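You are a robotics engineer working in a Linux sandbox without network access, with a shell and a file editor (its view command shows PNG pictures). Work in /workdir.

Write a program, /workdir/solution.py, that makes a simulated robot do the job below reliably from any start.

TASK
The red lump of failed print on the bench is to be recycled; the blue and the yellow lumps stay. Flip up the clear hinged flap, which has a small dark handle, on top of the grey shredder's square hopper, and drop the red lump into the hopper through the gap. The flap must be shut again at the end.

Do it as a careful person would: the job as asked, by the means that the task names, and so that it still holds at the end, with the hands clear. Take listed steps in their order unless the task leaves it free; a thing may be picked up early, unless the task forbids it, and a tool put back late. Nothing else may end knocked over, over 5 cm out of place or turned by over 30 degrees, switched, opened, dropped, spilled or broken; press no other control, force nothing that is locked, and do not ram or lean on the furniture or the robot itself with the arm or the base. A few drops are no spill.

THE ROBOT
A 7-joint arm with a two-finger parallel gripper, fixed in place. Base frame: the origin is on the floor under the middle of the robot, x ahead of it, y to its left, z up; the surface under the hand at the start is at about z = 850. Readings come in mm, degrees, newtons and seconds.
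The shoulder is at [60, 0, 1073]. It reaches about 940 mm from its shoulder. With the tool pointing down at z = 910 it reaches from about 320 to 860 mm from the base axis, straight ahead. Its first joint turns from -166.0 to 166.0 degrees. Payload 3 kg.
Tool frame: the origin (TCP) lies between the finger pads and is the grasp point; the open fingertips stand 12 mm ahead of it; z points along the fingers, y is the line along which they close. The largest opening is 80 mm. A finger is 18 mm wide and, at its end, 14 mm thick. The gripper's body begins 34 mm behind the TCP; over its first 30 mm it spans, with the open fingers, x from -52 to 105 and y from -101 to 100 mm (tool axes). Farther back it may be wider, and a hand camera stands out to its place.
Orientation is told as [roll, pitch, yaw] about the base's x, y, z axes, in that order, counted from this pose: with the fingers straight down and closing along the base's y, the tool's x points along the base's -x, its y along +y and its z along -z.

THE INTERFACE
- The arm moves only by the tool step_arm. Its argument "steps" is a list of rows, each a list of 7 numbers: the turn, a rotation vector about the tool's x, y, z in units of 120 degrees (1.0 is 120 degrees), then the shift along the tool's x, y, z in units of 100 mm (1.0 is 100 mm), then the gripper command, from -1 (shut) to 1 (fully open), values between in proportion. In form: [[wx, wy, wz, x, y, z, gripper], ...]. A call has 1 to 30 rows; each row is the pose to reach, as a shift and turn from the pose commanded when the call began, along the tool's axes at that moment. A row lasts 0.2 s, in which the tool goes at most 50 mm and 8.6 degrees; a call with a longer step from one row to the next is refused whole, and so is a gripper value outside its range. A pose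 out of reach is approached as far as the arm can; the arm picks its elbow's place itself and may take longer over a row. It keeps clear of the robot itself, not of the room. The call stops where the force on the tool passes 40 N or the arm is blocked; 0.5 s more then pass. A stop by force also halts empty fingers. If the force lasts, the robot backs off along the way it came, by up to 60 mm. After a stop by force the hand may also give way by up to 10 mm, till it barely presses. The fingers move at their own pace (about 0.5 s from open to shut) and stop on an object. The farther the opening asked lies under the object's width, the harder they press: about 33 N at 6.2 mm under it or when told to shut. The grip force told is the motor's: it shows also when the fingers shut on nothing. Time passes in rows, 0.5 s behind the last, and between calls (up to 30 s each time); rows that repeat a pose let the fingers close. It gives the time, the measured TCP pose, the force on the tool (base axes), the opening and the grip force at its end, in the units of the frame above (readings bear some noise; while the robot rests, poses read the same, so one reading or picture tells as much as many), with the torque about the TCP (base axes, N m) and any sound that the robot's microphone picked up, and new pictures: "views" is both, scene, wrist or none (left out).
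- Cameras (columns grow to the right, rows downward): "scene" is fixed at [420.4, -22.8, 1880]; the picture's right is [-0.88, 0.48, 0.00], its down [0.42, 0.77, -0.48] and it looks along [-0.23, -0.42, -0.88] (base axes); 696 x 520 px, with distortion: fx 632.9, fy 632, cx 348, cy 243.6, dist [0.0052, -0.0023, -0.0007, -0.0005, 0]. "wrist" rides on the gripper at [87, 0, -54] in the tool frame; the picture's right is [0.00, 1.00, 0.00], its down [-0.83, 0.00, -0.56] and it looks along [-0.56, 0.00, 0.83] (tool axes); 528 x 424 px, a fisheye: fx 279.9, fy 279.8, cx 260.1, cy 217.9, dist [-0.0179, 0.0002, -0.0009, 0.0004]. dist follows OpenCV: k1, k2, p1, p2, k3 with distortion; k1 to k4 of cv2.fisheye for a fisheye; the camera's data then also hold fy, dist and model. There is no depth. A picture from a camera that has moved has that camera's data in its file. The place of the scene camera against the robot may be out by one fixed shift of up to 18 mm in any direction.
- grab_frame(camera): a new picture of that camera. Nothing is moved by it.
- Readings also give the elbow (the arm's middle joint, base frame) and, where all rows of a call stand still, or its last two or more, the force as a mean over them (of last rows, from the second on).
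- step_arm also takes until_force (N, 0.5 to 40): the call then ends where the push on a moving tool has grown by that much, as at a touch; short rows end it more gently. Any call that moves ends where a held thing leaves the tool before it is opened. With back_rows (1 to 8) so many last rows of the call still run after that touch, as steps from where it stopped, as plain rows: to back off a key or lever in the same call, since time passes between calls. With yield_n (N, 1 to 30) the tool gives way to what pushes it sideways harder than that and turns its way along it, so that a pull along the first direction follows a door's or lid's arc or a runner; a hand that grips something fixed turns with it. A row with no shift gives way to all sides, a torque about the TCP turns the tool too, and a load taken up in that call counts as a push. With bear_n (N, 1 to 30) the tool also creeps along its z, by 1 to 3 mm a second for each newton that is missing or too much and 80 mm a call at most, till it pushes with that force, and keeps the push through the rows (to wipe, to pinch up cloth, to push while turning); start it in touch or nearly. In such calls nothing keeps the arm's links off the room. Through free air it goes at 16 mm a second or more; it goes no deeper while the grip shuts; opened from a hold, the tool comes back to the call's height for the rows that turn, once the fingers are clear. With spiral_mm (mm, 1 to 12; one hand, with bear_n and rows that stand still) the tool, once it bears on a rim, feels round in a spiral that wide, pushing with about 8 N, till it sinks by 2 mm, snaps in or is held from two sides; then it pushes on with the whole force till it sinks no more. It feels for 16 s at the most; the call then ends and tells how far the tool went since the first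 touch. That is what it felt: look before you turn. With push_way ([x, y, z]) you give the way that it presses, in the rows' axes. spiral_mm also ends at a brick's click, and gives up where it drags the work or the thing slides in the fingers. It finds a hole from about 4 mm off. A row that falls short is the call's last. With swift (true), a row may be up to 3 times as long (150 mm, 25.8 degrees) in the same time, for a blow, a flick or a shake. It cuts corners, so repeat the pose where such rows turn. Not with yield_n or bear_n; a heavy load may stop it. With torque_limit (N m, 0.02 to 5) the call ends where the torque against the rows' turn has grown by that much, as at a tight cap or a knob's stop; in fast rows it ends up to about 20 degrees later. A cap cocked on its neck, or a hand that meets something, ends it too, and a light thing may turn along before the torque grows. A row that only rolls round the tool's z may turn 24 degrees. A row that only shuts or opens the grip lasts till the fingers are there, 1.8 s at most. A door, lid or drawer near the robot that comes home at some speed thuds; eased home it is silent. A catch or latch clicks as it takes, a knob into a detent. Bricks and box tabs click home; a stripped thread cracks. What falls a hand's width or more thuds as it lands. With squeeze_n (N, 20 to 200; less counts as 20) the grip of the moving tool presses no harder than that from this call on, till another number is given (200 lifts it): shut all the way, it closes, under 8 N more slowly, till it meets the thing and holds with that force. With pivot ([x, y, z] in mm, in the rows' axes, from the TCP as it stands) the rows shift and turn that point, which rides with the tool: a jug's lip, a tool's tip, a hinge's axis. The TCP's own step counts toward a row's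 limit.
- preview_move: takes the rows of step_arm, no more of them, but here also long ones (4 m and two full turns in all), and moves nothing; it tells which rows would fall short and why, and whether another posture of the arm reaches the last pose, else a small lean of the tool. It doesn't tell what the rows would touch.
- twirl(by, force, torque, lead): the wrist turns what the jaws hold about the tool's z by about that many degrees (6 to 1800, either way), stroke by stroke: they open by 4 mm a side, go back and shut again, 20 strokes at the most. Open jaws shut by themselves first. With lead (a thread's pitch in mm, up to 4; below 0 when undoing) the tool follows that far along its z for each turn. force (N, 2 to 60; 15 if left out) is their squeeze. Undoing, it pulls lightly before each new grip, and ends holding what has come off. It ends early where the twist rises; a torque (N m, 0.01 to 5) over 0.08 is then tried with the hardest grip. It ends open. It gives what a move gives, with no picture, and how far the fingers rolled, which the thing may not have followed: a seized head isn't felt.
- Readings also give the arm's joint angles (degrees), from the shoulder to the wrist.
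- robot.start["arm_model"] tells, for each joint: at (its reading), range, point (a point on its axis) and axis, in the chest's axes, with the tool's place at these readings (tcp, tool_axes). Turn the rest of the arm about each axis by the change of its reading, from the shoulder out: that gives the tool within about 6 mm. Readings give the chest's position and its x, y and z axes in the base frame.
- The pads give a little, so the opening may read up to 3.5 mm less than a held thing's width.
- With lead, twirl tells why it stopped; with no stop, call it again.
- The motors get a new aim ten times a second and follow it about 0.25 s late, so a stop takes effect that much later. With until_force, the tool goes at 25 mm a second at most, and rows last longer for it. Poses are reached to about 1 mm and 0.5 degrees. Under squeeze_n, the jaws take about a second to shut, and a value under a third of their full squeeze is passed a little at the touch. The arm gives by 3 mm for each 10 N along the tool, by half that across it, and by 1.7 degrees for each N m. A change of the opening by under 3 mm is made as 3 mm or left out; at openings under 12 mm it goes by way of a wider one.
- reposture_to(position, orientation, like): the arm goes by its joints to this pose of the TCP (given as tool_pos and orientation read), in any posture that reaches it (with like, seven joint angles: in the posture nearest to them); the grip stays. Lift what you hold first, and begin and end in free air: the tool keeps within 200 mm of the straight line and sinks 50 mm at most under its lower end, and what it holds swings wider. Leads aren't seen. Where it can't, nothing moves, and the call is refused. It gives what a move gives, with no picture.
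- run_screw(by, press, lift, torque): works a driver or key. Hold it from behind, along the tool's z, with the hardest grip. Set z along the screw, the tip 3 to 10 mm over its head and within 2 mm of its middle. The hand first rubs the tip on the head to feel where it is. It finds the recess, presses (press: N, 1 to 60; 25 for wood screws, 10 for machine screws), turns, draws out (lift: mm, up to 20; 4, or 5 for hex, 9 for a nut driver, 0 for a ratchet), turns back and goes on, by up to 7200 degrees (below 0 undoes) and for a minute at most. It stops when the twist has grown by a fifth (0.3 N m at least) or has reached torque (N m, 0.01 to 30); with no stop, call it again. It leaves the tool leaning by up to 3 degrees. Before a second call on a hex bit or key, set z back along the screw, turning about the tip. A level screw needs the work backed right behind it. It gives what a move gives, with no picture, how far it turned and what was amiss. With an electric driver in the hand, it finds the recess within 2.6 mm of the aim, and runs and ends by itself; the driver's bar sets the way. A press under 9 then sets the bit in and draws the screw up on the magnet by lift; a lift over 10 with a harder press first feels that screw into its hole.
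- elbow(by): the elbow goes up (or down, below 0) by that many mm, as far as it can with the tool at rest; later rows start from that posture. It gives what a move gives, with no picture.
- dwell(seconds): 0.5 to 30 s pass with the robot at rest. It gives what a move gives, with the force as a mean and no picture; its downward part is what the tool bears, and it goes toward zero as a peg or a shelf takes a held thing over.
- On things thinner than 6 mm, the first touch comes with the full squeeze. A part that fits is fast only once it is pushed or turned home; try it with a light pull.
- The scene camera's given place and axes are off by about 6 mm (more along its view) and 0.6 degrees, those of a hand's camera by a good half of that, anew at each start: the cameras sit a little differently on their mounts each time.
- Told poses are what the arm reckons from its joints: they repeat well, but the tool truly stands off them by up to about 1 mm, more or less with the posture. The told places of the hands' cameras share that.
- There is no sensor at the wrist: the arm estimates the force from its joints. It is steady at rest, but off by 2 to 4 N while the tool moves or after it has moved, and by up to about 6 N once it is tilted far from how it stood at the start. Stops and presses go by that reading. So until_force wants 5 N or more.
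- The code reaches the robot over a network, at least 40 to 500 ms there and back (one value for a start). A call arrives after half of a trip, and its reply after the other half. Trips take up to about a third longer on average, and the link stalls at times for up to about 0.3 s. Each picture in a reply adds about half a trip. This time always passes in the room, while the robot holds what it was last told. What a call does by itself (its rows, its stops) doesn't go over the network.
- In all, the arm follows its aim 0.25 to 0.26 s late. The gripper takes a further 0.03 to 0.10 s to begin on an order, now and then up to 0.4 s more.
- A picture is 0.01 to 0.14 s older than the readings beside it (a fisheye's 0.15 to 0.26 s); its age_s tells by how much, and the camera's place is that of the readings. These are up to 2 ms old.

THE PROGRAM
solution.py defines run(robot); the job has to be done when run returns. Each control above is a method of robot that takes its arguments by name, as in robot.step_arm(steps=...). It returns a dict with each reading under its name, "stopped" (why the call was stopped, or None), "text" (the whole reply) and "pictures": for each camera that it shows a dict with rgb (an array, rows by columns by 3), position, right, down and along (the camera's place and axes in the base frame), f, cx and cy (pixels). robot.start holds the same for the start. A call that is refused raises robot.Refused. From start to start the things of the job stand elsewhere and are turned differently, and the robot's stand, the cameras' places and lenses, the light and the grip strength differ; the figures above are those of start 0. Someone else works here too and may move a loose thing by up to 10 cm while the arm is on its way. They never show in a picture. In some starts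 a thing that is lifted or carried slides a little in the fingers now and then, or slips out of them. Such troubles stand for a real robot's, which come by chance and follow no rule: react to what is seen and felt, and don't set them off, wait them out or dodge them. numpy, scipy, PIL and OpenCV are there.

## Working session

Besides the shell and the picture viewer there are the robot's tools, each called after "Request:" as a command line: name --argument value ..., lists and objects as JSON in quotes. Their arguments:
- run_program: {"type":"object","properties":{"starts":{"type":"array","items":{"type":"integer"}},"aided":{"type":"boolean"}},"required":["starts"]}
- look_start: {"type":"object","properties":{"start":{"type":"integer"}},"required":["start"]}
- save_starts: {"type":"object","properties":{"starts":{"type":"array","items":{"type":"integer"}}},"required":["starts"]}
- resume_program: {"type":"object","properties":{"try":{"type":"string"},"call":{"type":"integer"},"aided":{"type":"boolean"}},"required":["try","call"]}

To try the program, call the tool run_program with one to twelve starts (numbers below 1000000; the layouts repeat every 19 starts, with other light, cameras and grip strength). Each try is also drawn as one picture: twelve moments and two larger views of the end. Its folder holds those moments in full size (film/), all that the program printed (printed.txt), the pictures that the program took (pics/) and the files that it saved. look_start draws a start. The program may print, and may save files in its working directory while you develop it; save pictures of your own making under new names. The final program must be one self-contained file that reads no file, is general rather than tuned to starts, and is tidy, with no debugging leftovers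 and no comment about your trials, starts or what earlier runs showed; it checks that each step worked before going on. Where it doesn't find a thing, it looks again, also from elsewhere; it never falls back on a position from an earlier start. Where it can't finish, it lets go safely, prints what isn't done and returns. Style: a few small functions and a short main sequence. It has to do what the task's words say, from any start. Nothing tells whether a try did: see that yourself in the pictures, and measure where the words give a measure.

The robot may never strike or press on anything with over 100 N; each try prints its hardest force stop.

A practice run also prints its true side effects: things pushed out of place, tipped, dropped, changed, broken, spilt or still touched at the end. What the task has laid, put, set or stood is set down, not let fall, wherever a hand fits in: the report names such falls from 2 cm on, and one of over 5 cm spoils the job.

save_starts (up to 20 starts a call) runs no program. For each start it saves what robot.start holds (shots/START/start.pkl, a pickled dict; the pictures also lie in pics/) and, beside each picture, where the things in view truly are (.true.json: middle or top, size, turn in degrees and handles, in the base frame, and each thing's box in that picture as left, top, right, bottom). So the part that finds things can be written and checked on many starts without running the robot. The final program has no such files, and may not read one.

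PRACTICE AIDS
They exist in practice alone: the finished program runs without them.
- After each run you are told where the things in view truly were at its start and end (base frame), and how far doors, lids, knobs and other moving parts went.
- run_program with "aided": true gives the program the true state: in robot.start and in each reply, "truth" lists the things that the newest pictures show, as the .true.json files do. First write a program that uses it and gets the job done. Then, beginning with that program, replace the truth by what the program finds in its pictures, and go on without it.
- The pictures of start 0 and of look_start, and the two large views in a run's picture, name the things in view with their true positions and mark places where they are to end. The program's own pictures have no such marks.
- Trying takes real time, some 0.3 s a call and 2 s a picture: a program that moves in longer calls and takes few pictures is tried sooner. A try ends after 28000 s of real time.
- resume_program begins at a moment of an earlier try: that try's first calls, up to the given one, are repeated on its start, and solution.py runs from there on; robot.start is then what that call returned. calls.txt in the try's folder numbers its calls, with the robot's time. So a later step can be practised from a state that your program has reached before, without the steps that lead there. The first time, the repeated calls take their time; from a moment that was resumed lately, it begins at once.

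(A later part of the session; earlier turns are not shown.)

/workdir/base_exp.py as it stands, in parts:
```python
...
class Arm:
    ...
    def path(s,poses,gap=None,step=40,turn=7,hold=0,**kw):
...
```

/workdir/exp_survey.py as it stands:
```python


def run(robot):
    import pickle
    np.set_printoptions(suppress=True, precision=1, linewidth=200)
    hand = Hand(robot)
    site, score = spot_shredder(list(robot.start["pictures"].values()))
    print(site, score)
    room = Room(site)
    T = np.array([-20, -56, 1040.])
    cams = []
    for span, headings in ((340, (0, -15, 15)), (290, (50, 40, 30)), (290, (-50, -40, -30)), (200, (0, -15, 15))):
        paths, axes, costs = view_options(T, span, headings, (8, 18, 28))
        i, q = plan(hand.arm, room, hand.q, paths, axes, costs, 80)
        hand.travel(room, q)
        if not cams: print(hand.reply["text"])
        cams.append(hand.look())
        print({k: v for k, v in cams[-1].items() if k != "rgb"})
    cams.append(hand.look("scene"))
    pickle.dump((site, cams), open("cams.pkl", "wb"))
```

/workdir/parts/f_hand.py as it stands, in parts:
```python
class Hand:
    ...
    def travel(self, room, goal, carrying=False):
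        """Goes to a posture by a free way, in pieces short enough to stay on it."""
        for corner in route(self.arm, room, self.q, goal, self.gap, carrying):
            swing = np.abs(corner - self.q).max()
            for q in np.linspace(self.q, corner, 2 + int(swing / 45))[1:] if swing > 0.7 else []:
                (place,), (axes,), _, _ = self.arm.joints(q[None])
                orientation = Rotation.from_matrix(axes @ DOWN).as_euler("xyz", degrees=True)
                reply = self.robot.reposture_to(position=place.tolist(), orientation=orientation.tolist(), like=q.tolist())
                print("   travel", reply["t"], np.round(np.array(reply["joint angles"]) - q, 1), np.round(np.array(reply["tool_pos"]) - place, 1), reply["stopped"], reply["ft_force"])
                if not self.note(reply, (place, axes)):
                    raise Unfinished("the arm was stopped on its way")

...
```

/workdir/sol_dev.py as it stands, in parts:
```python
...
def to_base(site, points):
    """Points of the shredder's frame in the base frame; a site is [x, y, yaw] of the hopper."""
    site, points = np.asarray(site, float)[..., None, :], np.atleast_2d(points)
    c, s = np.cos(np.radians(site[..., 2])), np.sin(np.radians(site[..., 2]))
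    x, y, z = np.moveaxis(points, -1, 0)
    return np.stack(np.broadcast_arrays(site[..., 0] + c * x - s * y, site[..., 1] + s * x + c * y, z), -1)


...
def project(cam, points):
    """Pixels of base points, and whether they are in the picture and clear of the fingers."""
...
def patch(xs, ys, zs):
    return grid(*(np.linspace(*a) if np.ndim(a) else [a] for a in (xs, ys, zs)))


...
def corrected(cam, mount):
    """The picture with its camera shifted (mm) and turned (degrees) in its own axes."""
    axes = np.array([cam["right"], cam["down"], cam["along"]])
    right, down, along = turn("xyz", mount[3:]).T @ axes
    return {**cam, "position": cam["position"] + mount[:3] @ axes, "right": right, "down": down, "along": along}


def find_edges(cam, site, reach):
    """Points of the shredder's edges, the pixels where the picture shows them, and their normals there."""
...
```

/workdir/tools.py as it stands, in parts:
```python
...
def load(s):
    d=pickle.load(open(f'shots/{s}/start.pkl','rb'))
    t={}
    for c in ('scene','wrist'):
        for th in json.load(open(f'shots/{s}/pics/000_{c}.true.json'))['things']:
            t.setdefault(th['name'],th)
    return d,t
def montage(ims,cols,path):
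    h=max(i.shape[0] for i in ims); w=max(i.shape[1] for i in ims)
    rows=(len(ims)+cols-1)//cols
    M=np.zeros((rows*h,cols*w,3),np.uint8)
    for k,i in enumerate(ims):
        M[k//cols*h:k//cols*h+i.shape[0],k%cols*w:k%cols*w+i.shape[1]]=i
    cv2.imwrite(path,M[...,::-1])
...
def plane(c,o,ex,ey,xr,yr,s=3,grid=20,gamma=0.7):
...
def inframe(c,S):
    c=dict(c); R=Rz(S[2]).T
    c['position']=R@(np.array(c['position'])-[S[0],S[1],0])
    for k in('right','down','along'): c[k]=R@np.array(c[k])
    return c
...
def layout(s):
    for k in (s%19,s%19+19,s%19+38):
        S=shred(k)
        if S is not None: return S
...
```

View /workdir/pics/zoom.png

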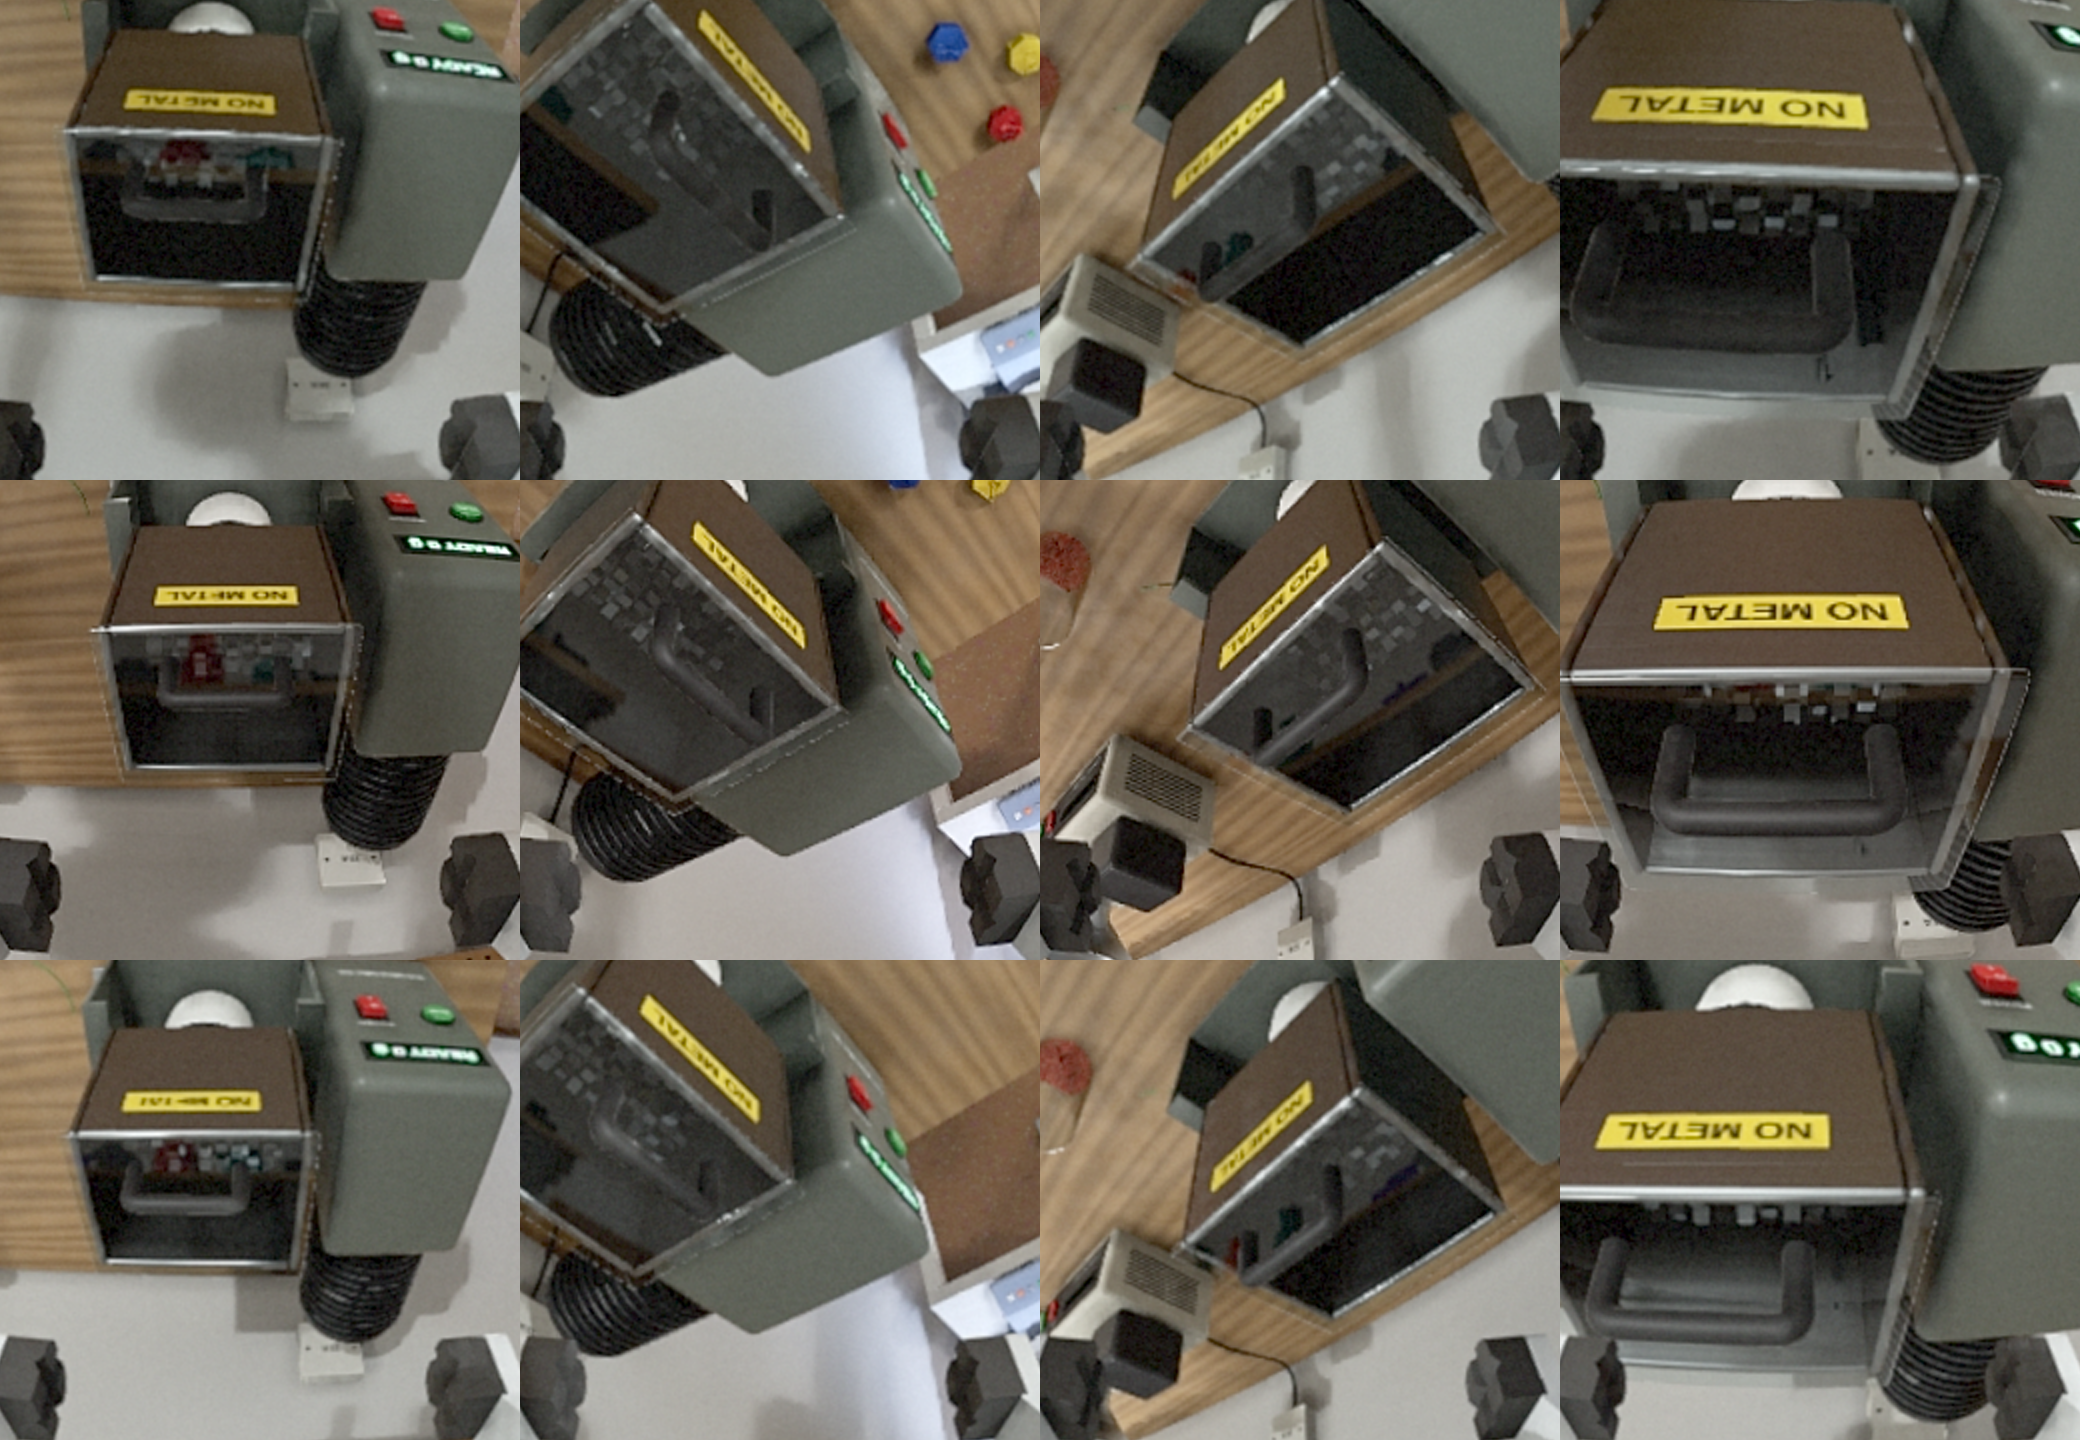

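```bash
cd /workdir && python3 - <<'EOF'
import re
s=open('parts/f_hand.py').read()
s=re.sub(r' *print\("   travel".*\n','',s)
s=s.replace('''            swing = np.abs(corner - self.q).max()
            for q in np.linspace(self.q, corner, 2 + int(swing / 45))[1:] if swing > 0.7 else []:
''','''            for q in np.linspace(self.q, corner, 2 + int(np.abs(corner - self.q).max() / 45))[1:]:
''').replace('''                orientation = Rotation''','''                if np.allclose(place, self.place, atol=2) and np.allclose(axes, self.axes, atol=0.02):
                    continue
                orientation = Rotation''')
open('parts/f_hand.py','w').write(s)
s=open('exp_survey.py').read()
s=s.replace('        if not cams: print(hand.reply["text"])\n','').replace('        print({k: v for k, v in cams[-1].items() if k != "rgb"})\n','')
open('exp_survey.py','w').write(s)
EOF
cat parts/[a-f]_*.py exp_survey.py > solution.py
python3 - <<'EOF'
import sys; sys.path.insert(0,'/workdir')
import os; os.chdir('/workdir')
from tools import *
import glob
L=[]
for s in (1,4):
    S=layout(s); site0,cams=pickle.load(open(f'runs/008_start{s}/cams.pkl','rb'))
    L+=[cv2.resize((255*(c['rgb']/255.)**.7).astype(np.uint8),None,fx=1.25,fy=1.25,interpolation=cv2.INTER_CUBIC) for c in cams[:3]]
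montage(L,3,'pics/zoom.png')
EOF
```

```text
(no output)
```

Request:
run_program --starts '[6,8,9,10,12,16]'

```text
start 6: the program ran to its end; ended at 19 s after 18 calls; force stops 0; side effects: none; picture: runs/009_start6/film.png
truly, at the start (base frame, mm): failed print middle [276.0, 221.0, 863.0], turned -24.0 degrees; shredder hopper top [450.0, 300.0, 1015.0], turned -90.0 degrees; shredder lid middle [446.0, 300.0, 1101.0], turned to -0.0 degrees (shut 0.0, open 100.0); plastic shredder power switch middle [365.0, 422.0, 975.0], turned to 7.0 degrees (shut -7.0, open 7.0); front shredder rotor middle [424.0, 300.0, 995.0], turned to 0.0 degrees (shut 0.0, open 360.0); plastic shredder run button middle [367.0, 472.0, 980.0], slid to -0.0 (shut 0.0, open 3.0); rear shredder rotor middle [476.0, 300.0, 995.0], turned to 0.0 degrees (shut 0.0, open 360.0)
truly, at the end (base frame, mm): failed print middle [276.0, 221.0, 863.0], turned -24.0 degrees; shredder hopper top [450.0, 300.0, 1015.0], turned -90.0 degrees; shredder lid middle [446.0, 300.0, 1101.0], turned to -0.0 degrees (shut 0.0, open 100.0); front shredder rotor middle [424.0, 300.0, 995.0], turned to 0.0 degrees (shut 0.0, open 360.0); rear shredder rotor middle [476.0, 300.0, 995.0], turned to 0.0 degrees (shut 0.0, open 360.0); plastic shredder power switch middle [365.0, 422.0, 975.0], turned to 7.0 degrees (shut -7.0, open 7.0); plastic shredder run button middle [367.0, 472.0, 980.0], slid to -0.0 (shut 0.0, open 3.0); flake cup middle [450.0, 300.0, 891.0], turned -90.0 degrees; failed print middle [300.0, 382.0, 863.0], turned 50.0 degrees; filament offcut middle [399.0, 152.0, 851.0], turned 30.0 degrees; flake jar middle [290.0, 110.0, 893.0], turned -90.0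 degrees; failed print middle [240.0, 432.0, 863.0], turned 100.0 degrees
truly, parts that move: shredder lid turns from 0 (shut) to 100 (open) degrees: -0 at the start, -0 to -0 on the way, -0 at the end; plastic shredder power switch turns from -7 (shut) to 7 (open) degrees: 7 at the start, 7 to 7 on the way, 7 at the end; front shredder rotor turns from 0 (shut) to 360 (open) degrees: 0 at the start, 0 to 0 on the way, 0 at the end; plastic shredder run button slides from 0 (shut) to 3 (open) mm: -0 at the start, -0 to -0 on the way, -0 at the end; rear shredder rotor turns from 0 (shut) to 360 (open) degrees: 0 at the start, 0 to 0 on the way, 0 at the end
[455.8 291.5 271. ] 0.7959843584603985

start 8: the program ran to its end; ended at 24 s after 18 calls; force stops 0; side effects: none; picture: runs/009_start8/film.png
truly, at the start (base frame, mm): failed print middle [275.0, 250.0, 863.0], turned 82.0 degrees; shredder hopper top [450.0, 300.0, 1015.0], turned -90.0 degrees; shredder lid middle [446.0, 300.0, 1101.0], turned to -0.0 degrees (shut 0.0, open 100.0); front shredder rotor middle [424.0, 300.0, 995.0], turned to 0.0 degrees (shut 0.0, open 360.0); rear shredder rotor middle [476.0, 300.0, 995.0], turned to 0.0 degrees (shut 0.0, open 360.0); plastic shredder power switch middle [365.0, 422.0, 975.0], turned to 7.0 degrees (shut -7.0, open 7.0)
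truly, at the end (base frame, mm): failed print middle [275.0, 250.0, 863.0], turned 82.0 degrees; shredder lid middle [446.0, 300.0, 1101.0], turned to -0.0 degrees (shut 0.0, open 100.0); front shredder rotor middle [424.0, 300.0, 995.0], turned to 0.0 degrees (shut 0.0, open 360.0); rear shredder rotor middle [476.0, 300.0, 995.0], turned to 0.0 degrees (shut 0.0, open 360.0); plastic shredder power switch middle [365.0, 422.0, 975.0], turned to 7.0 degrees (shut -7.0, open 7.0); plastic shredder run button middle [367.0, 472.0, 980.0], slid to -0.0 (shut 0.0, open 3.0); flake cup middle [450.0, 300.0, 891.0], turned -90.0 degrees; failed print middle [300.0, 382.0, 863.0], turned 50.0 degrees; failed print middle [240.0, 432.0, 863.0], turned 100.0 degrees; filament offcut middle [399.0, 152.0, 851.0], turned 30.0 degrees; flake jar middle [290.0, 110.0, 893.0], turned -90.0 degrees
truly, parts that move: shredder lid turns from 0 (shut) to 100 (open) degrees: -0 at the start, -0 to -0 on the way, -0 at the end; front shredder rotor turns from 0 (shut) to 360 (open) degrees: 0 at the start, 0 to 0 on the way, 0 at the end; rear shredder rotor turns from 0 (shut) to 360 (open) degrees: 0 at the start, 0 to 0 on the way, 0 at the end; plastic shredder power switch turns from -7 (shut) to 7 (open) degrees: 7 at the start, 7 to 7 on the way, 7 at the end; plastic shredder run button slides from 0 (shut) to 3 (open) mm: -0 at the start, -0 to -0 on the way, -0 at the end
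[452.7 309.1 268.9] 0.8194454357668385

start 9: the program ran to its end; ended at 20 s after 18 calls; force stops 0; side effects: none; picture: runs/009_start9/film.png
truly, at the start (base frame, mm): failed print middle [257.0, 301.0, 863.0], turned -70.0 degrees; shredder hopper top [500.0, 250.0, 1015.0], turned -90.0 degrees; shredder lid middle [496.0, 250.0, 1101.0], turned to -0.0 degrees (shut 0.0, open 100.0); plastic shredder run button middle [417.0, 422.0, 980.0], slid to -0.0 (shut 0.0, open 3.0); plastic shredder power switch middle [415.0, 372.0, 975.0], turned to 7.0 degrees (shut -7.0, open 7.0)
truly, at the end (base frame, mm): failed print middle [257.0, 301.0, 863.0], turned -70.0 degrees; shredder lid middle [496.0, 250.0, 1101.0], turned to -0.0 degrees (shut 0.0, open 100.0); front shredder rotor middle [474.0, 250.0, 995.0], turned to 0.0 degrees (shut 0.0, open 360.0); rear shredder rotor middle [526.0, 250.0, 995.0], turned to 0.0 degrees (shut 0.0, open 360.0); plastic shredder power switch middle [415.0, 372.0, 975.0], turned to 7.0 degrees (shut -7.0, open 7.0); plastic shredder run button middle [417.0, 422.0, 980.0], slid to -0.0 (shut 0.0, open 3.0); flake cup middle [500.0, 250.0, 891.0], turned -90.0 degrees; filament offcut middle [449.0, 102.0, 851.0], turned 30.0 degrees; flake jar middle [340.0, 60.0, 893.0], turned -90.0 degrees; failed print middle [350.0, 471.0, 863.0], turned 50.0 degrees; failed print middle [290.0, 521.0, 863.0], turned 100.0 degrees
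truly, parts that move: shredder lid turns from 0 (shut) to 100 (open) degrees: -0 at the start, -0 to -0 on the way, -0 at the end; plastic shredder run button slides from 0 (shut) to 3 (open) mm: -0 at the start, -0 to -0 on the way, -0 at the end; plastic shredder power switch turns from -7 (shut) to 7 (open) degrees: 7 at the start, 7 to 7 on the way, 7 at the end; front shredder rotor turns from 0 (shut) to 360 (open) degrees: 0 at the start, 0 to 0 on the way, 0 at the end; rear shredder rotor turns from 0 (shut) to 360 (open) degrees: 0 at the start, 0 to 0 on the way, 0 at the end
[498.3 253.3 268.5] 0.8212149321414002

start 10: the program ran to its end; ended at 22 s after 20 calls; force stops 0; side effects: none; picture: runs/009_start10/film.png
truly, at the start (base frame, mm): failed print middle [345.0, 597.0, 863.0], turned 49.0 degrees; shredder hopper top [106.0, 672.0, 1015.0], turned 45.0 degrees
truly, at the end (base frame, mm): failed print middle [345.0, 597.0, 863.0], turned 49.0 degrees; shredder hopper top [106.0, 672.0, 1015.0], turned 45.0 degrees; shredder lid middle [109.0, 669.0, 1101.0], turned to -0.0 degrees (shut 0.0, open 100.0); front shredder rotor middle [124.0, 653.0, 995.0], turned to 0.0 degrees (shut 0.0, open 360.0); rear shredder rotor middle [88.0, 690.0, 995.0], turned to 0.0 degrees (shut 0.0, open 360.0); plastic shredder power switch middle [80.0, 525.0, 975.0], turned to 7.0 degrees (shut -7.0, open 7.0); plastic shredder run button middle [43.0, 491.0, 980.0], slid to -0.0 (shut 0.0, open 3.0); flake cup middle [106.0, 672.0, 891.0], turned 45.0 degrees; failed print middle [215.0, 569.0, 863.0], turned -175.0 degrees; failed print middle [222.0, 491.0, 863.0], turned -125.0 degrees; filament offcut middle [247.0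, 740.0, 851.0], turned 165.0 degrees; flake jar middle [354.0, 693.0, 893.0], turned 45.0 degrees
truly, parts that move: shredder lid turns from 0 (shut) to 100 (open) degrees: -0 at the start, -0 to -0 on the way, -0 at the end; plastic shredder power switch turns from -7 (shut) to 7 (open) degrees: 7 at the start, 7 to 7 on the way, 7 at the end; front shredder rotor turns from 0 (shut) to 360 (open) degrees: 0 at the start, 0 to 0 on the way, 0 at the end; plastic shredder run button slides from 0 (shut) to 3 (open) mm: -0 at the start, -0 to -0 on the way, -0 at the end; rear shredder rotor turns from 0 (shut) to 360 (open) degrees: 0 at the start, 0 to 0 on the way, 0 at the end
[101.9 683.1  43.6] 0.7178512365890273

start 12: the program ran to its end; ended at 21 s after 19 calls; force stops 0; side effects: none; picture: runs/009_start12/film.png
truly, at the start (base frame, mm): failed print middle [360.0, 579.0, 863.0], turned -48.0 degrees; shredder hopper top [601.0, 460.0, 1015.0], turned -45.0 degrees; shredder lid middle [598.0, 456.0, 1101.0], turned to -0.0 degrees (shut 0.0, open 100.0); plastic shredder power switch middle [454.0, 485.0, 975.0], turned to 7.0 degrees (shut -7.0, open 7.0); plastic shredder run button middle [421.0, 523.0, 980.0], slid to -0.0 (shut 0.0, open 3.0)
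truly, at the end (base frame, mm): failed print middle [360.0, 579.0, 863.0], turned -48.0 degrees; shredder hopper top [601.0, 460.0, 1015.0], turned -45.0 degrees; shredder lid middle [598.0, 456.0, 1101.0], turned to -0.0 degrees (shut 0.0, open 100.0); front shredder rotor middle [583.0, 441.0, 995.0], turned to 0.0 degrees (shut 0.0, open 360.0); rear shredder rotor middle [619.0, 478.0, 995.0], turned to 0.0 degrees (shut 0.0, open 360.0); plastic shredder power switch middle [454.0, 485.0, 975.0], turned to 7.0 degrees (shut -7.0, open 7.0); plastic shredder run button middle [421.0, 523.0, 980.0], slid to -0.0 (shut 0.0, open 3.0); flake cup middle [601.0, 460.0, 891.0], turned -45.0 degrees; failed print middle [386.0, 462.0, 863.0], turned 95.0 degrees; filament offcut middle [669.0, 319.0, 851.0], turned 75.0 degrees; flake jar middle [622.0, 212.0, 893.0], turned -45.0 degrees; failed print middle [308.0, 455.0, 863.0], turned 145.0 degrees
truly, parts that move: shredder lid turns from 0 (shut) to 100 (open) degrees: -0 at the start, -0 to -0 on the way, -0 at the end; plastic shredder power switch turns from -7 (shut) to 7 (open) degrees: 7 at the start, 7 to 7 on the way, 7 at the end; plastic shredder run button slides from 0 (shut) to 3 (open) mm: -0 at the start, -0 to -0 on the way, -0 at the end; front shredder rotor turns from 0 (shut) to 360 (open) degrees: 0 at the start, 0 to 0 on the way, 0 at the end; rear shredder rotor turns from 0 (shut) to 360 (open) degrees: 0 at the start, 0 to 0 on the way, 0 at the end
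[594.5 453.4 314.9] 0.8210503704336848

start 16: the program ran to its end; ended at 24 s after 18 calls; force stops 0; side effects: none; picture: runs/009_start16/film.png
truly, at the start (base frame, mm): failed print middle [570.0, 460.0, 863.0], turned -11.0 degrees
truly, at the end (base frame, mm): failed print middle [570.0, 460.0, 863.0], turned -11.0 degrees; shredder hopper top [700.0, 250.0, 1015.0], turned -90.0 degrees; shredder lid middle [696.0, 250.0, 1101.0], turned to -0.0 degrees (shut 0.0, open 100.0); rear shredder rotor middle [726.0, 250.0, 995.0], turned to 0.0 degrees (shut 0.0, open 360.0); plastic shredder power switch middle [615.0, 372.0, 975.0], turned to 7.0 degrees (shut -7.0, open 7.0); plastic shredder run button middle [617.0, 422.0, 980.0], slid to -0.0 (shut 0.0, open 3.0); flake cup middle [700.0, 250.0, 891.0], turned -90.0 degrees; failed print middle [550.0, 337.0, 863.0], turned 50.0 degrees; filament offcut middle [649.0, 102.0, 851.0], turned 30.0 degrees; failed print middle [490.0, 387.0, 863.0], turned 100.0 degrees; flake jar middle [540.0, 60.0, 893.0], turned -90.0 degrees
truly, parts that move: shredder lid turns from 0 (shut) to 100 (open) degrees: -0 at the start, -0 to -0 on the way, -0 at the end; front shredder rotor turns from 0 (shut) to 360 (open) degrees: 0 at the start, 0 to 0 on the way, 0 at the end; rear shredder rotor turns from 0 (shut) to 360 (open) degrees: 0 at the start, 0 to 0 on the way, 0 at the end; plastic shredder power switch turns from -7 (shut) to 7 (open) degrees: 7 at the start, 7 to 7 on the way, 7 at the end; plastic shredder run button slides from 0 (shut) to 3 (open) mm: -0 at the start, -0 to -0 on the way, -0 at the end
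[720.4 257.  273.2] 0.8085457105462387
```

View /workdir/pics/zoom.png

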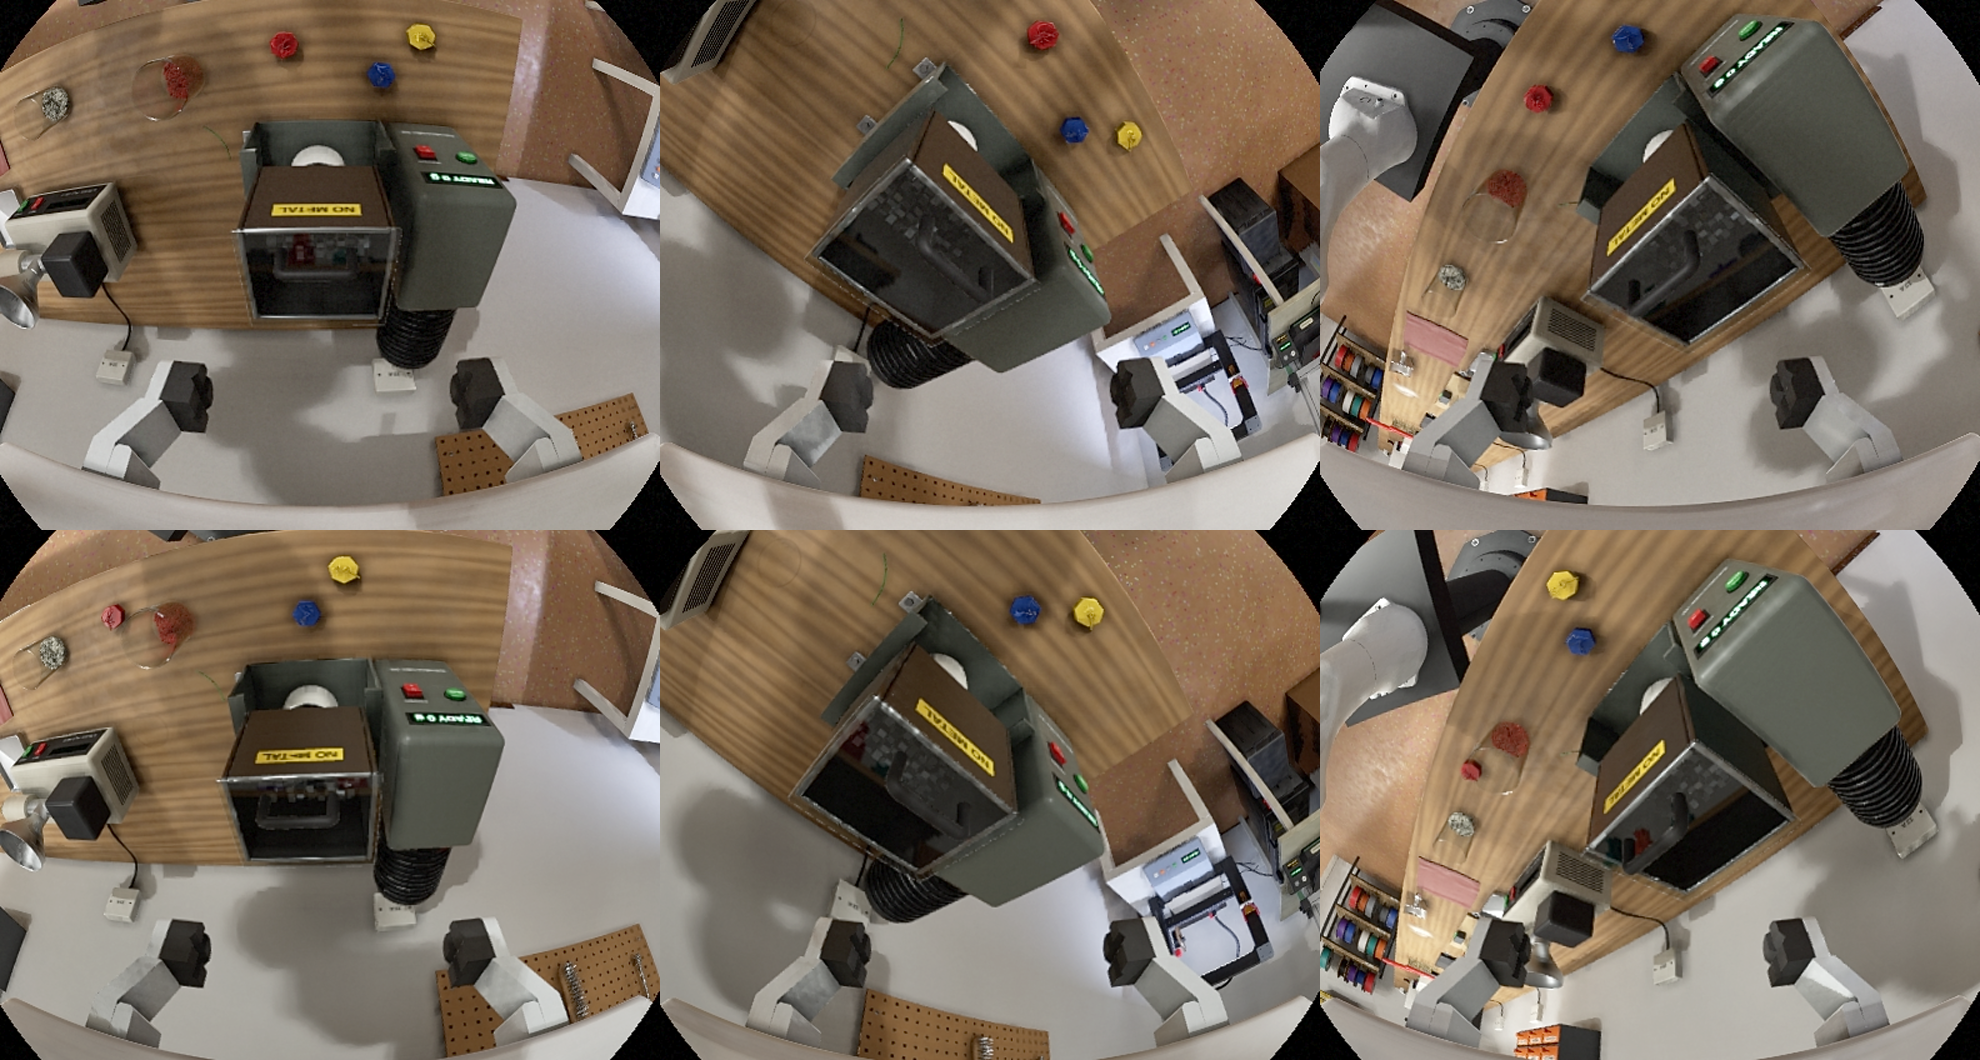

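```bash
cd /workdir && cat parts/[a-f]_*.py > sol_dev.py && cat > t_cal.py <<'EOF'
from tools import *
import sol_dev as D, glob
from scipy.optimize import least_squares
from scipy.sparse import lil_matrix
np.set_printoptions(suppress=True,precision=1,linewidth=170)
X,Y,Z=np.eye(3); patch=D.patch
data=[]
for f in sorted(glob.glob('runs/00[89]_start*/cams.pkl')):
    s=int(f.split('start')[1].split('/')[0]); data.append((s,layout(s),*pickle.load(open(f,'rb'))))
# mounts from label only first
names=['lab top','lab bot','lab l','lab r','rim l','rim r','rim back','rim front in','rim front out','disp top','disp bot','disp l','disp r','foot','hfoot','hleft','plate top','plate front']
E=[(patch((-34, 34, 8), -56, 1070), -Z), (patch((-34, 34, 8), -56, 1050), Z),
   (patch(-40, -56, (1054, 1066, 4)), X), (patch(40, -56, (1054, 1066, 4)), -X),
   (patch(-60, (-40, 40, 8), 1089), -X), (patch(60, (-40, 40, 8), 1089), X),
   (patch((-50, 50, 8), 50, 1087), Y), (patch((-50, 50, 8), -50, 1090), -Y),(patch((-50, 50, 8), -56, 1087), Z),
   (patch((-180, -114, 6), -80, 1042), Z), (patch((-180, -114, 6), -80, 1018), -Z),
   (patch(-187, -80, (1023,1037,3)), -X), (patch(-107, -80, (1023,1037,3)), X),
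   (patch((-80, 80, 10), -80, 851), -Y), (patch((-185, -110, 6), -80, 852), -Y),
   (patch(-198, -78, (870, 1040, 8)), -X), (patch(88, (-70, 70, 8), 961), X),(patch(88, -78, (865, 950, 6)), X)]
mounts=np.zeros((len(data),6)); offs=np.zeros((len(E),3))
for it,reach in enumerate((8,6,4,3,3)):
    obs=[]
    for k,(s,S,site0,cams) in enumerate(data):
        for c in cams[:4]:
            row=[]
            for e,(p,side) in enumerate(E):
                D.EDGES=[(p+offs[e],side)]
                P,px,n=D.find_edges(D.corrected(c,mounts[k]),S,reach)
                row.append((P-offs[e],px,n,np.full(len(P),e)))
            obs.append((k,c,S,*[np.concatenate(a) for a in zip(*row)]))
    def res(v):
        m=v[:mounts.size].reshape(-1,6); o=v[mounts.size:].reshape(-1,3)
        r=[np.sum((D.project(D.corrected(c,m[k]),D.to_base(S,P+o[e]))[0]-px)*n,1) for k,c,S,P,px,n,e in obs]
        return np.concatenate(r+[(m/[3,3,3,.3,.3,.3]).ravel()*.7,o.ravel()/8])
    fit=least_squares(res,np.r_[mounts.ravel(),offs.ravel()],loss='cauchy',f_scale=reach/4,x_scale='jac',max_nfev=12)
    mounts=fit.x[:mounts.size].reshape(-1,6); offs=fit.x[mounts.size:].reshape(-1,3)
es=np.concatenate([o[6] for o in obs]); r=fit.fun[:len(es)]
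for e,n in enumerate(names):
    print('%14s'%n,E[e][0].mean(0)+offs[e],offs[e],'found %.2f'%((es==e).sum()/len(obs)/len(E[e][0])),'mad %.2f'%np.median(np.abs(r[es==e])),'out %.2f'%np.mean(np.abs(r[es==e])>1.2))
print(mounts); print(mounts.mean(0),mounts.std(0))
pickle.dump((mounts,offs),open('cal.pkl','wb'))
EOF
time python3 t_cal.py
```

```text
       lab top [  -3.8  -59.6 1072.4] [-3.8 -3.6  2.4] found 1.00 mad 0.25 out 0.02
       lab bot [  16.1  -61.5 1055.3] [16.1 -5.5  5.3] found 0.86 mad 0.25 out 0.04
         lab l [ -40.9  -60.7 1066. ] [-0.9 -4.7  6. ] found 0.99 mad 0.50 out 0.06
         lab r [ 40.3 -60.4 124.4] [   0.3   -4.4 -935.6] found 0.02 mad 0.75 out 0.00
         rim l [ -64.4   -7.6 1092.6] [-4.4 -7.6  3.6] found 0.96 mad 0.50 out 0.07
         rim r [  63.9    9.5 1093. ] [3.9 9.5 4. ] found 0.90 mad 0.25 out 0.08
      rim back [   0.4   56.  1089.2] [0.4 6.  2.2] found 0.75 mad 0.25 out 0.03
  rim front in [   1.5  -55.1 1092.1] [ 1.5 -5.1  2.1] found 0.99 mad 0.75 out 0.28
 rim front out [   9.8  -60.2 1091.8] [ 9.8 -4.2  4.8] found 0.99 mad 0.25 out 0.04
      disp top [-143.8  -82.1 1032. ] [  3.2  -2.1 -10. ] found 0.83 mad 0.75 out 0.35
      disp bot [-158.2  -78.1 1024.6] [-11.2   1.9   6.6] found 0.77 mad 1.25 out 0.54
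        disp l [-191.4  -78.5 1040.2] [-4.4  1.5 10.2] found 0.65 mad 1.63 out 0.64
        disp r [-105.3  -80.7 1034.1] [ 1.7 -0.7  4.1] found 0.99 mad 0.50 out 0.08
          foot [ -6.1 -77.8 849.9] [-6.1  2.2 -1.1] found 0.89 mad 0.50 out 0.16
         hfoot [-149.3  -79.5  840.9] [ -1.8   0.5 -11.1] found 0.42 mad 0.75 out 0.37
         hleft [-196.6  -76.5  951.8] [ 1.4  1.5 -3.2] found 0.46 mad 1.25 out 0.54
     plate top [ 88.9   4.2 964. ] [0.9 4.2 3. ] found 0.47 mad 0.25 out 0.07
   plate front [ 84.5 -80.1 907.6] [-3.5 -2.1  0.1] found 1.00 mad 0.50 out 0.04
[[-0.4 -5.2  3.1 -0.1  0.4  0.3]
 [-2.6  0.4 -2.1 -0.4  0.3  0.4]
 [-0.6 -5.3 -7.7 -0.4  0.1  0. ]
 [ 0.2 -7.9 -2.8 -0.2 -0.1  0.5]
 [ 0.3 -1.3 -3.5 -0.   0.1  0.4]
 [-1.5  1.4 -1.3 -0.2  0.2 -0.2]
 [-0.1  0.2 -2.2 -0.   0.3  0.1]
 [ 0.4  1.1 -5.9  0.4  0.1  0. ]
 [ 2.9 -1.   1.2 -0.1  0.1 -0. ]
 [-0.8 -1.1  3.  -0.1 -0.  -0.2]
 [ 0.8 -0.1  2.3 -0.4  0.2 -0.6]
 [ 3.  -1.   0.5 -0.3  0.1 -0.1]]
[ 0.1 -1.7 -1.3 -0.2  0.1  0.1] [1.5 2.8 3.3 0.2 0.1 0.3]
real	0m15.501s
user	0m19.946s
sys	0m0.116s
```

```bash
cd /workdir && cat > t_avg.py <<'EOF'
from tools import *
import sol_dev as D, glob
mounts,_=pickle.load(open('cal.pkl','rb'))
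data=[]
for f in sorted(glob.glob('runs/00[89]_start*/cams.pkl')):
    s=int(f.split('start')[1].split('/')[0]); data.append((s,layout(s),*pickle.load(open(f,'rb'))))
def avg(o,ex,ey,xr,yr,views,s=4):
    ims=[plane(inframe(D.corrected(cams[v],mounts[k]),S),o,ex,ey,xr,yr,s,0).astype(float) for k,(_,S,_,cams) in enumerate(data) for v in views]
    im=np.clip(np.mean(ims,0)*1.3,0,255).astype(np.uint8); ov=im.copy()
    for x in range(int(np.ceil(xr[0]/20))*20,xr[1],20):
        u=int((x-xr[0])*s); cv2.line(ov,(u,0),(u,im.shape[0]),(0,255,255),1); cv2.putText(im,str(x),(u+2,12),0,.4,(255,255,0),1)
    for y in range(int(np.ceil(yr[0]/20))*20,yr[1],20):
        v=int((y-yr[0])*s); cv2.line(ov,(0,v),(im.shape[1],v),(0,255,255),1); cv2.putText(im,str(y),(2,v-2),0,.4,(255,255,0),1)
    return cv2.addWeighted(im,.8,ov,.2,0)
L=[avg((0,-60,0),(1,0,0),(0,0,-1),(-90,90),(-1110,-940),(0,1,2,3)),avg((0,0,1092),(1,0,0),(0,-1,0),(-90,90),(-85,85),(0,1,2,3)),
   avg((0,-80,0),(1,0,0),(0,0,-1),(-230,-50),(-1100,-930),(0,1,2,3)),avg((0,0,1131),(1,0,0),(0,-1,0),(-90,90),(-85,85),(0,1,2,3))]
montage(L,2,'pics/zoom.png')
EOF
python3 t_avg.py
```

```text
(no output)
```

View /workdir/pics/zoom.png

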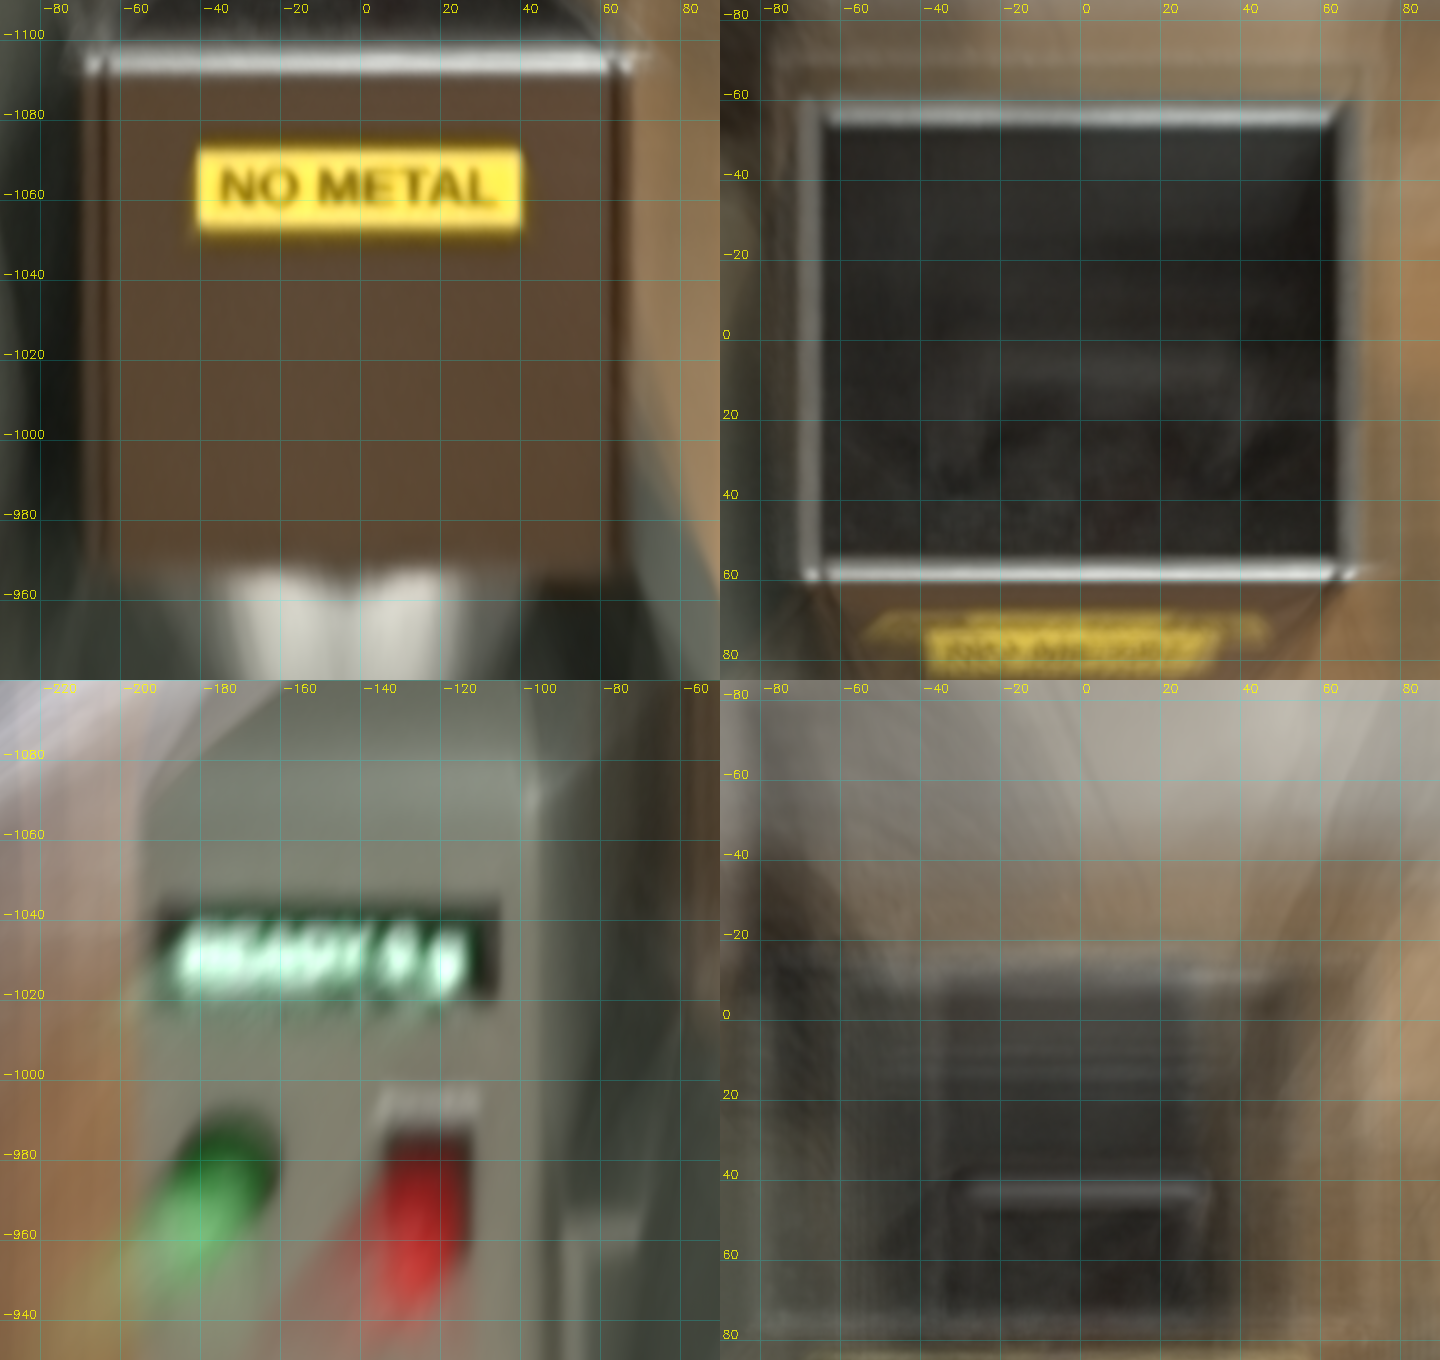

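```bash
cd /workdir && python3 - <<'EOF'
s=open('t_cal.py').read()
a=s.index("names=["); b=s.index("mounts=np.zeros")
s=s[:a]+'''names=['lab top','lab bot','lab l','lab r','rim l','rim r','rim back','rim front out','disp r','foot','plate top','plate front','hop right','hop bottom','rim front in','bench left']
E=[(patch((-34, 34, 8), -60, 1072.5), -Z), (patch((-34, 34, 8), -60, 1053), Z),
   (patch(-40.5, -60, (1058, 1068, 4)), X), (patch(40.5, -60, (1058, 1068, 4)), -X),
   (patch(-64.4, (-40, 40, 8), 1092.6), -X), (patch(64, (-40, 40, 8), 1093), X),
   (patch((-50, 50, 8), 55, 1091), Y), (patch((-50, 50, 8), -60, 1092), Z),
   (patch(-105.3, -80.5, (1025,1041,4)), X),
   (patch((-80, 80, 10), -78, 850), -Y), (patch(88, (-70, 70, 8), 963), X),(patch(85, -80, (865, 950, 6)), X),
   (patch(69, 60, (1000, 1080, 6)), X+Y),(patch((-12,12,4), -60, 967), -Z),(patch((-50, 50, 8), -55, 1094), -Y),(patch(-198,-79,(1020,1060,4)),-X)]
perp=np.array([np.abs(p[1]-p[0])<1e-6 for p,_ in E])
'''+s[b:]
s=s.replace("mounts=np.zeros((len(data),6));","mounts=pickle.load(open('cal.pkl','rb'))[0];").replace("(8,6,4,3,3)","(4,3,3,3)")
s=s.replace("o=v[mounts.size:].reshape(-1,3)","o=v[mounts.size:].reshape(-1,3)*perp").replace("offs=fit.x[mounts.size:].reshape(-1,3)","offs=fit.x[mounts.size:].reshape(-1,3)*perp")
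s=s.replace("return np.concatenate(r+[(m/[3,3,3,.3,.3,.3]).ravel()*.7,o.ravel()/8])","r=np.concatenate(r); return np.concatenate([np.sign(r)*np.sqrt(np.log1p(r*r)),(m/[3,3,3,.3,.3,.3]).ravel()*1.,v[mounts.size:]/5])").replace("loss='cauchy',f_scale=reach/4,","")
s=s.replace("pickle.dump((mounts,offs),open('cal.pkl','wb'))","pickle.dump((mounts,offs),open('cal2.pkl','wb'))")
open('t_cal.py','w').write(s)
EOF
time python3 t_cal.py
```

```text
       lab top [  -0.   -59.6 1072.8] [0.  0.4 0.3] found 1.00 mad 0.25 out 0.00
       lab bot [  -0.   -61.4 1055.9] [-0.  -1.4  2.9] found 1.00 mad 0.25 out 0.00
         lab l [ -40.9  -60.8 1063. ] [-0.4 -0.8 -0. ] found 1.00 mad 0.26 out 0.00
         lab r [  40.3  -60.7 1063. ] [-0.2 -0.7 -0. ] found 1.00 mad 0.25 out 0.00
         rim l [ -64.5    0.  1093.4] [-0.1  0.   0.8] found 0.95 mad 0.26 out 0.00
         rim r [  63.9    0.  1093.5] [-0.1 -0.   0.5] found 0.93 mad 0.26 out 0.02
      rim back [   0.    55.7 1090.3] [ 0.   0.7 -0.7] found 0.75 mad 0.25 out 0.00
 rim front out [   0.   -60.2 1092.4] [ 0.  -0.2  0.4] found 0.99 mad 0.25 out 0.00
        disp r [-104.8  -80.5 1033. ] [ 0.5  0.  -0. ] found 0.96 mad 0.25 out 0.01
          foot [  0.  -77.8 852.9] [0.  0.2 2.9] found 0.89 mad 0.46 out 0.06
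     plate top [ 88.8   0.  965.7] [0.8 0.  2.7] found 0.51 mad 0.26 out 0.07
   plate front [ 84.3 -80.1 907.5] [-0.7 -0.1 -0. ] found 1.00 mad 0.45 out 0.01
     hop right [  68.9   59.4 1040. ] [-0.1 -0.6 -0. ] found 0.26 mad 0.48 out 0.12
    hop bottom [  0.  -56.6 958.5] [-0.   3.4 -8.5] found 0.73 mad 0.46 out 0.03
  rim front in [   0.   -55.8 1093.5] [ 0.  -0.8 -0.5] found 0.99 mad 0.63 out 0.09
    bench left [-195.7  -79.2 1040. ] [ 2.3 -0.2  0. ] found 0.78 mad 0.70 out 0.16
[[-0.5 -5.4  3.2 -0.2  0.4  0.2]
 [-2.5  0.7 -2.4 -0.5  0.2  0.5]
 [-0.8 -5.6 -8.6 -0.5  0.1 -0.2]
 [-0.8 -9.3 -2.7 -0.4  0.1  0.3]
 [-0.2 -1.4 -4.5 -0.1  0.2  0.3]
 [-1.8  2.2 -1.4 -0.1  0.2 -0. ]
 [-0.   0.3 -2.5 -0.1  0.3  0.2]
 [ 0.1  1.2 -6.7  0.4  0.1 -0.1]
 [ 2.8 -0.6  0.6 -0.1  0.1  0.1]
 [-0.7 -0.9  3.2 -0.1 -0.1 -0.1]
 [ 0.9  0.6  2.4 -0.4  0.2 -0.5]
 [ 3.  -0.3 -0.4 -0.2  0.1  0. ]]
[-0.  -1.5 -1.6 -0.2  0.2  0.1] [1.5 3.3 3.6 0.2 0.1 0.3]
real	0m29.713s
user	0m39.200s
sys	0m0.120s
```

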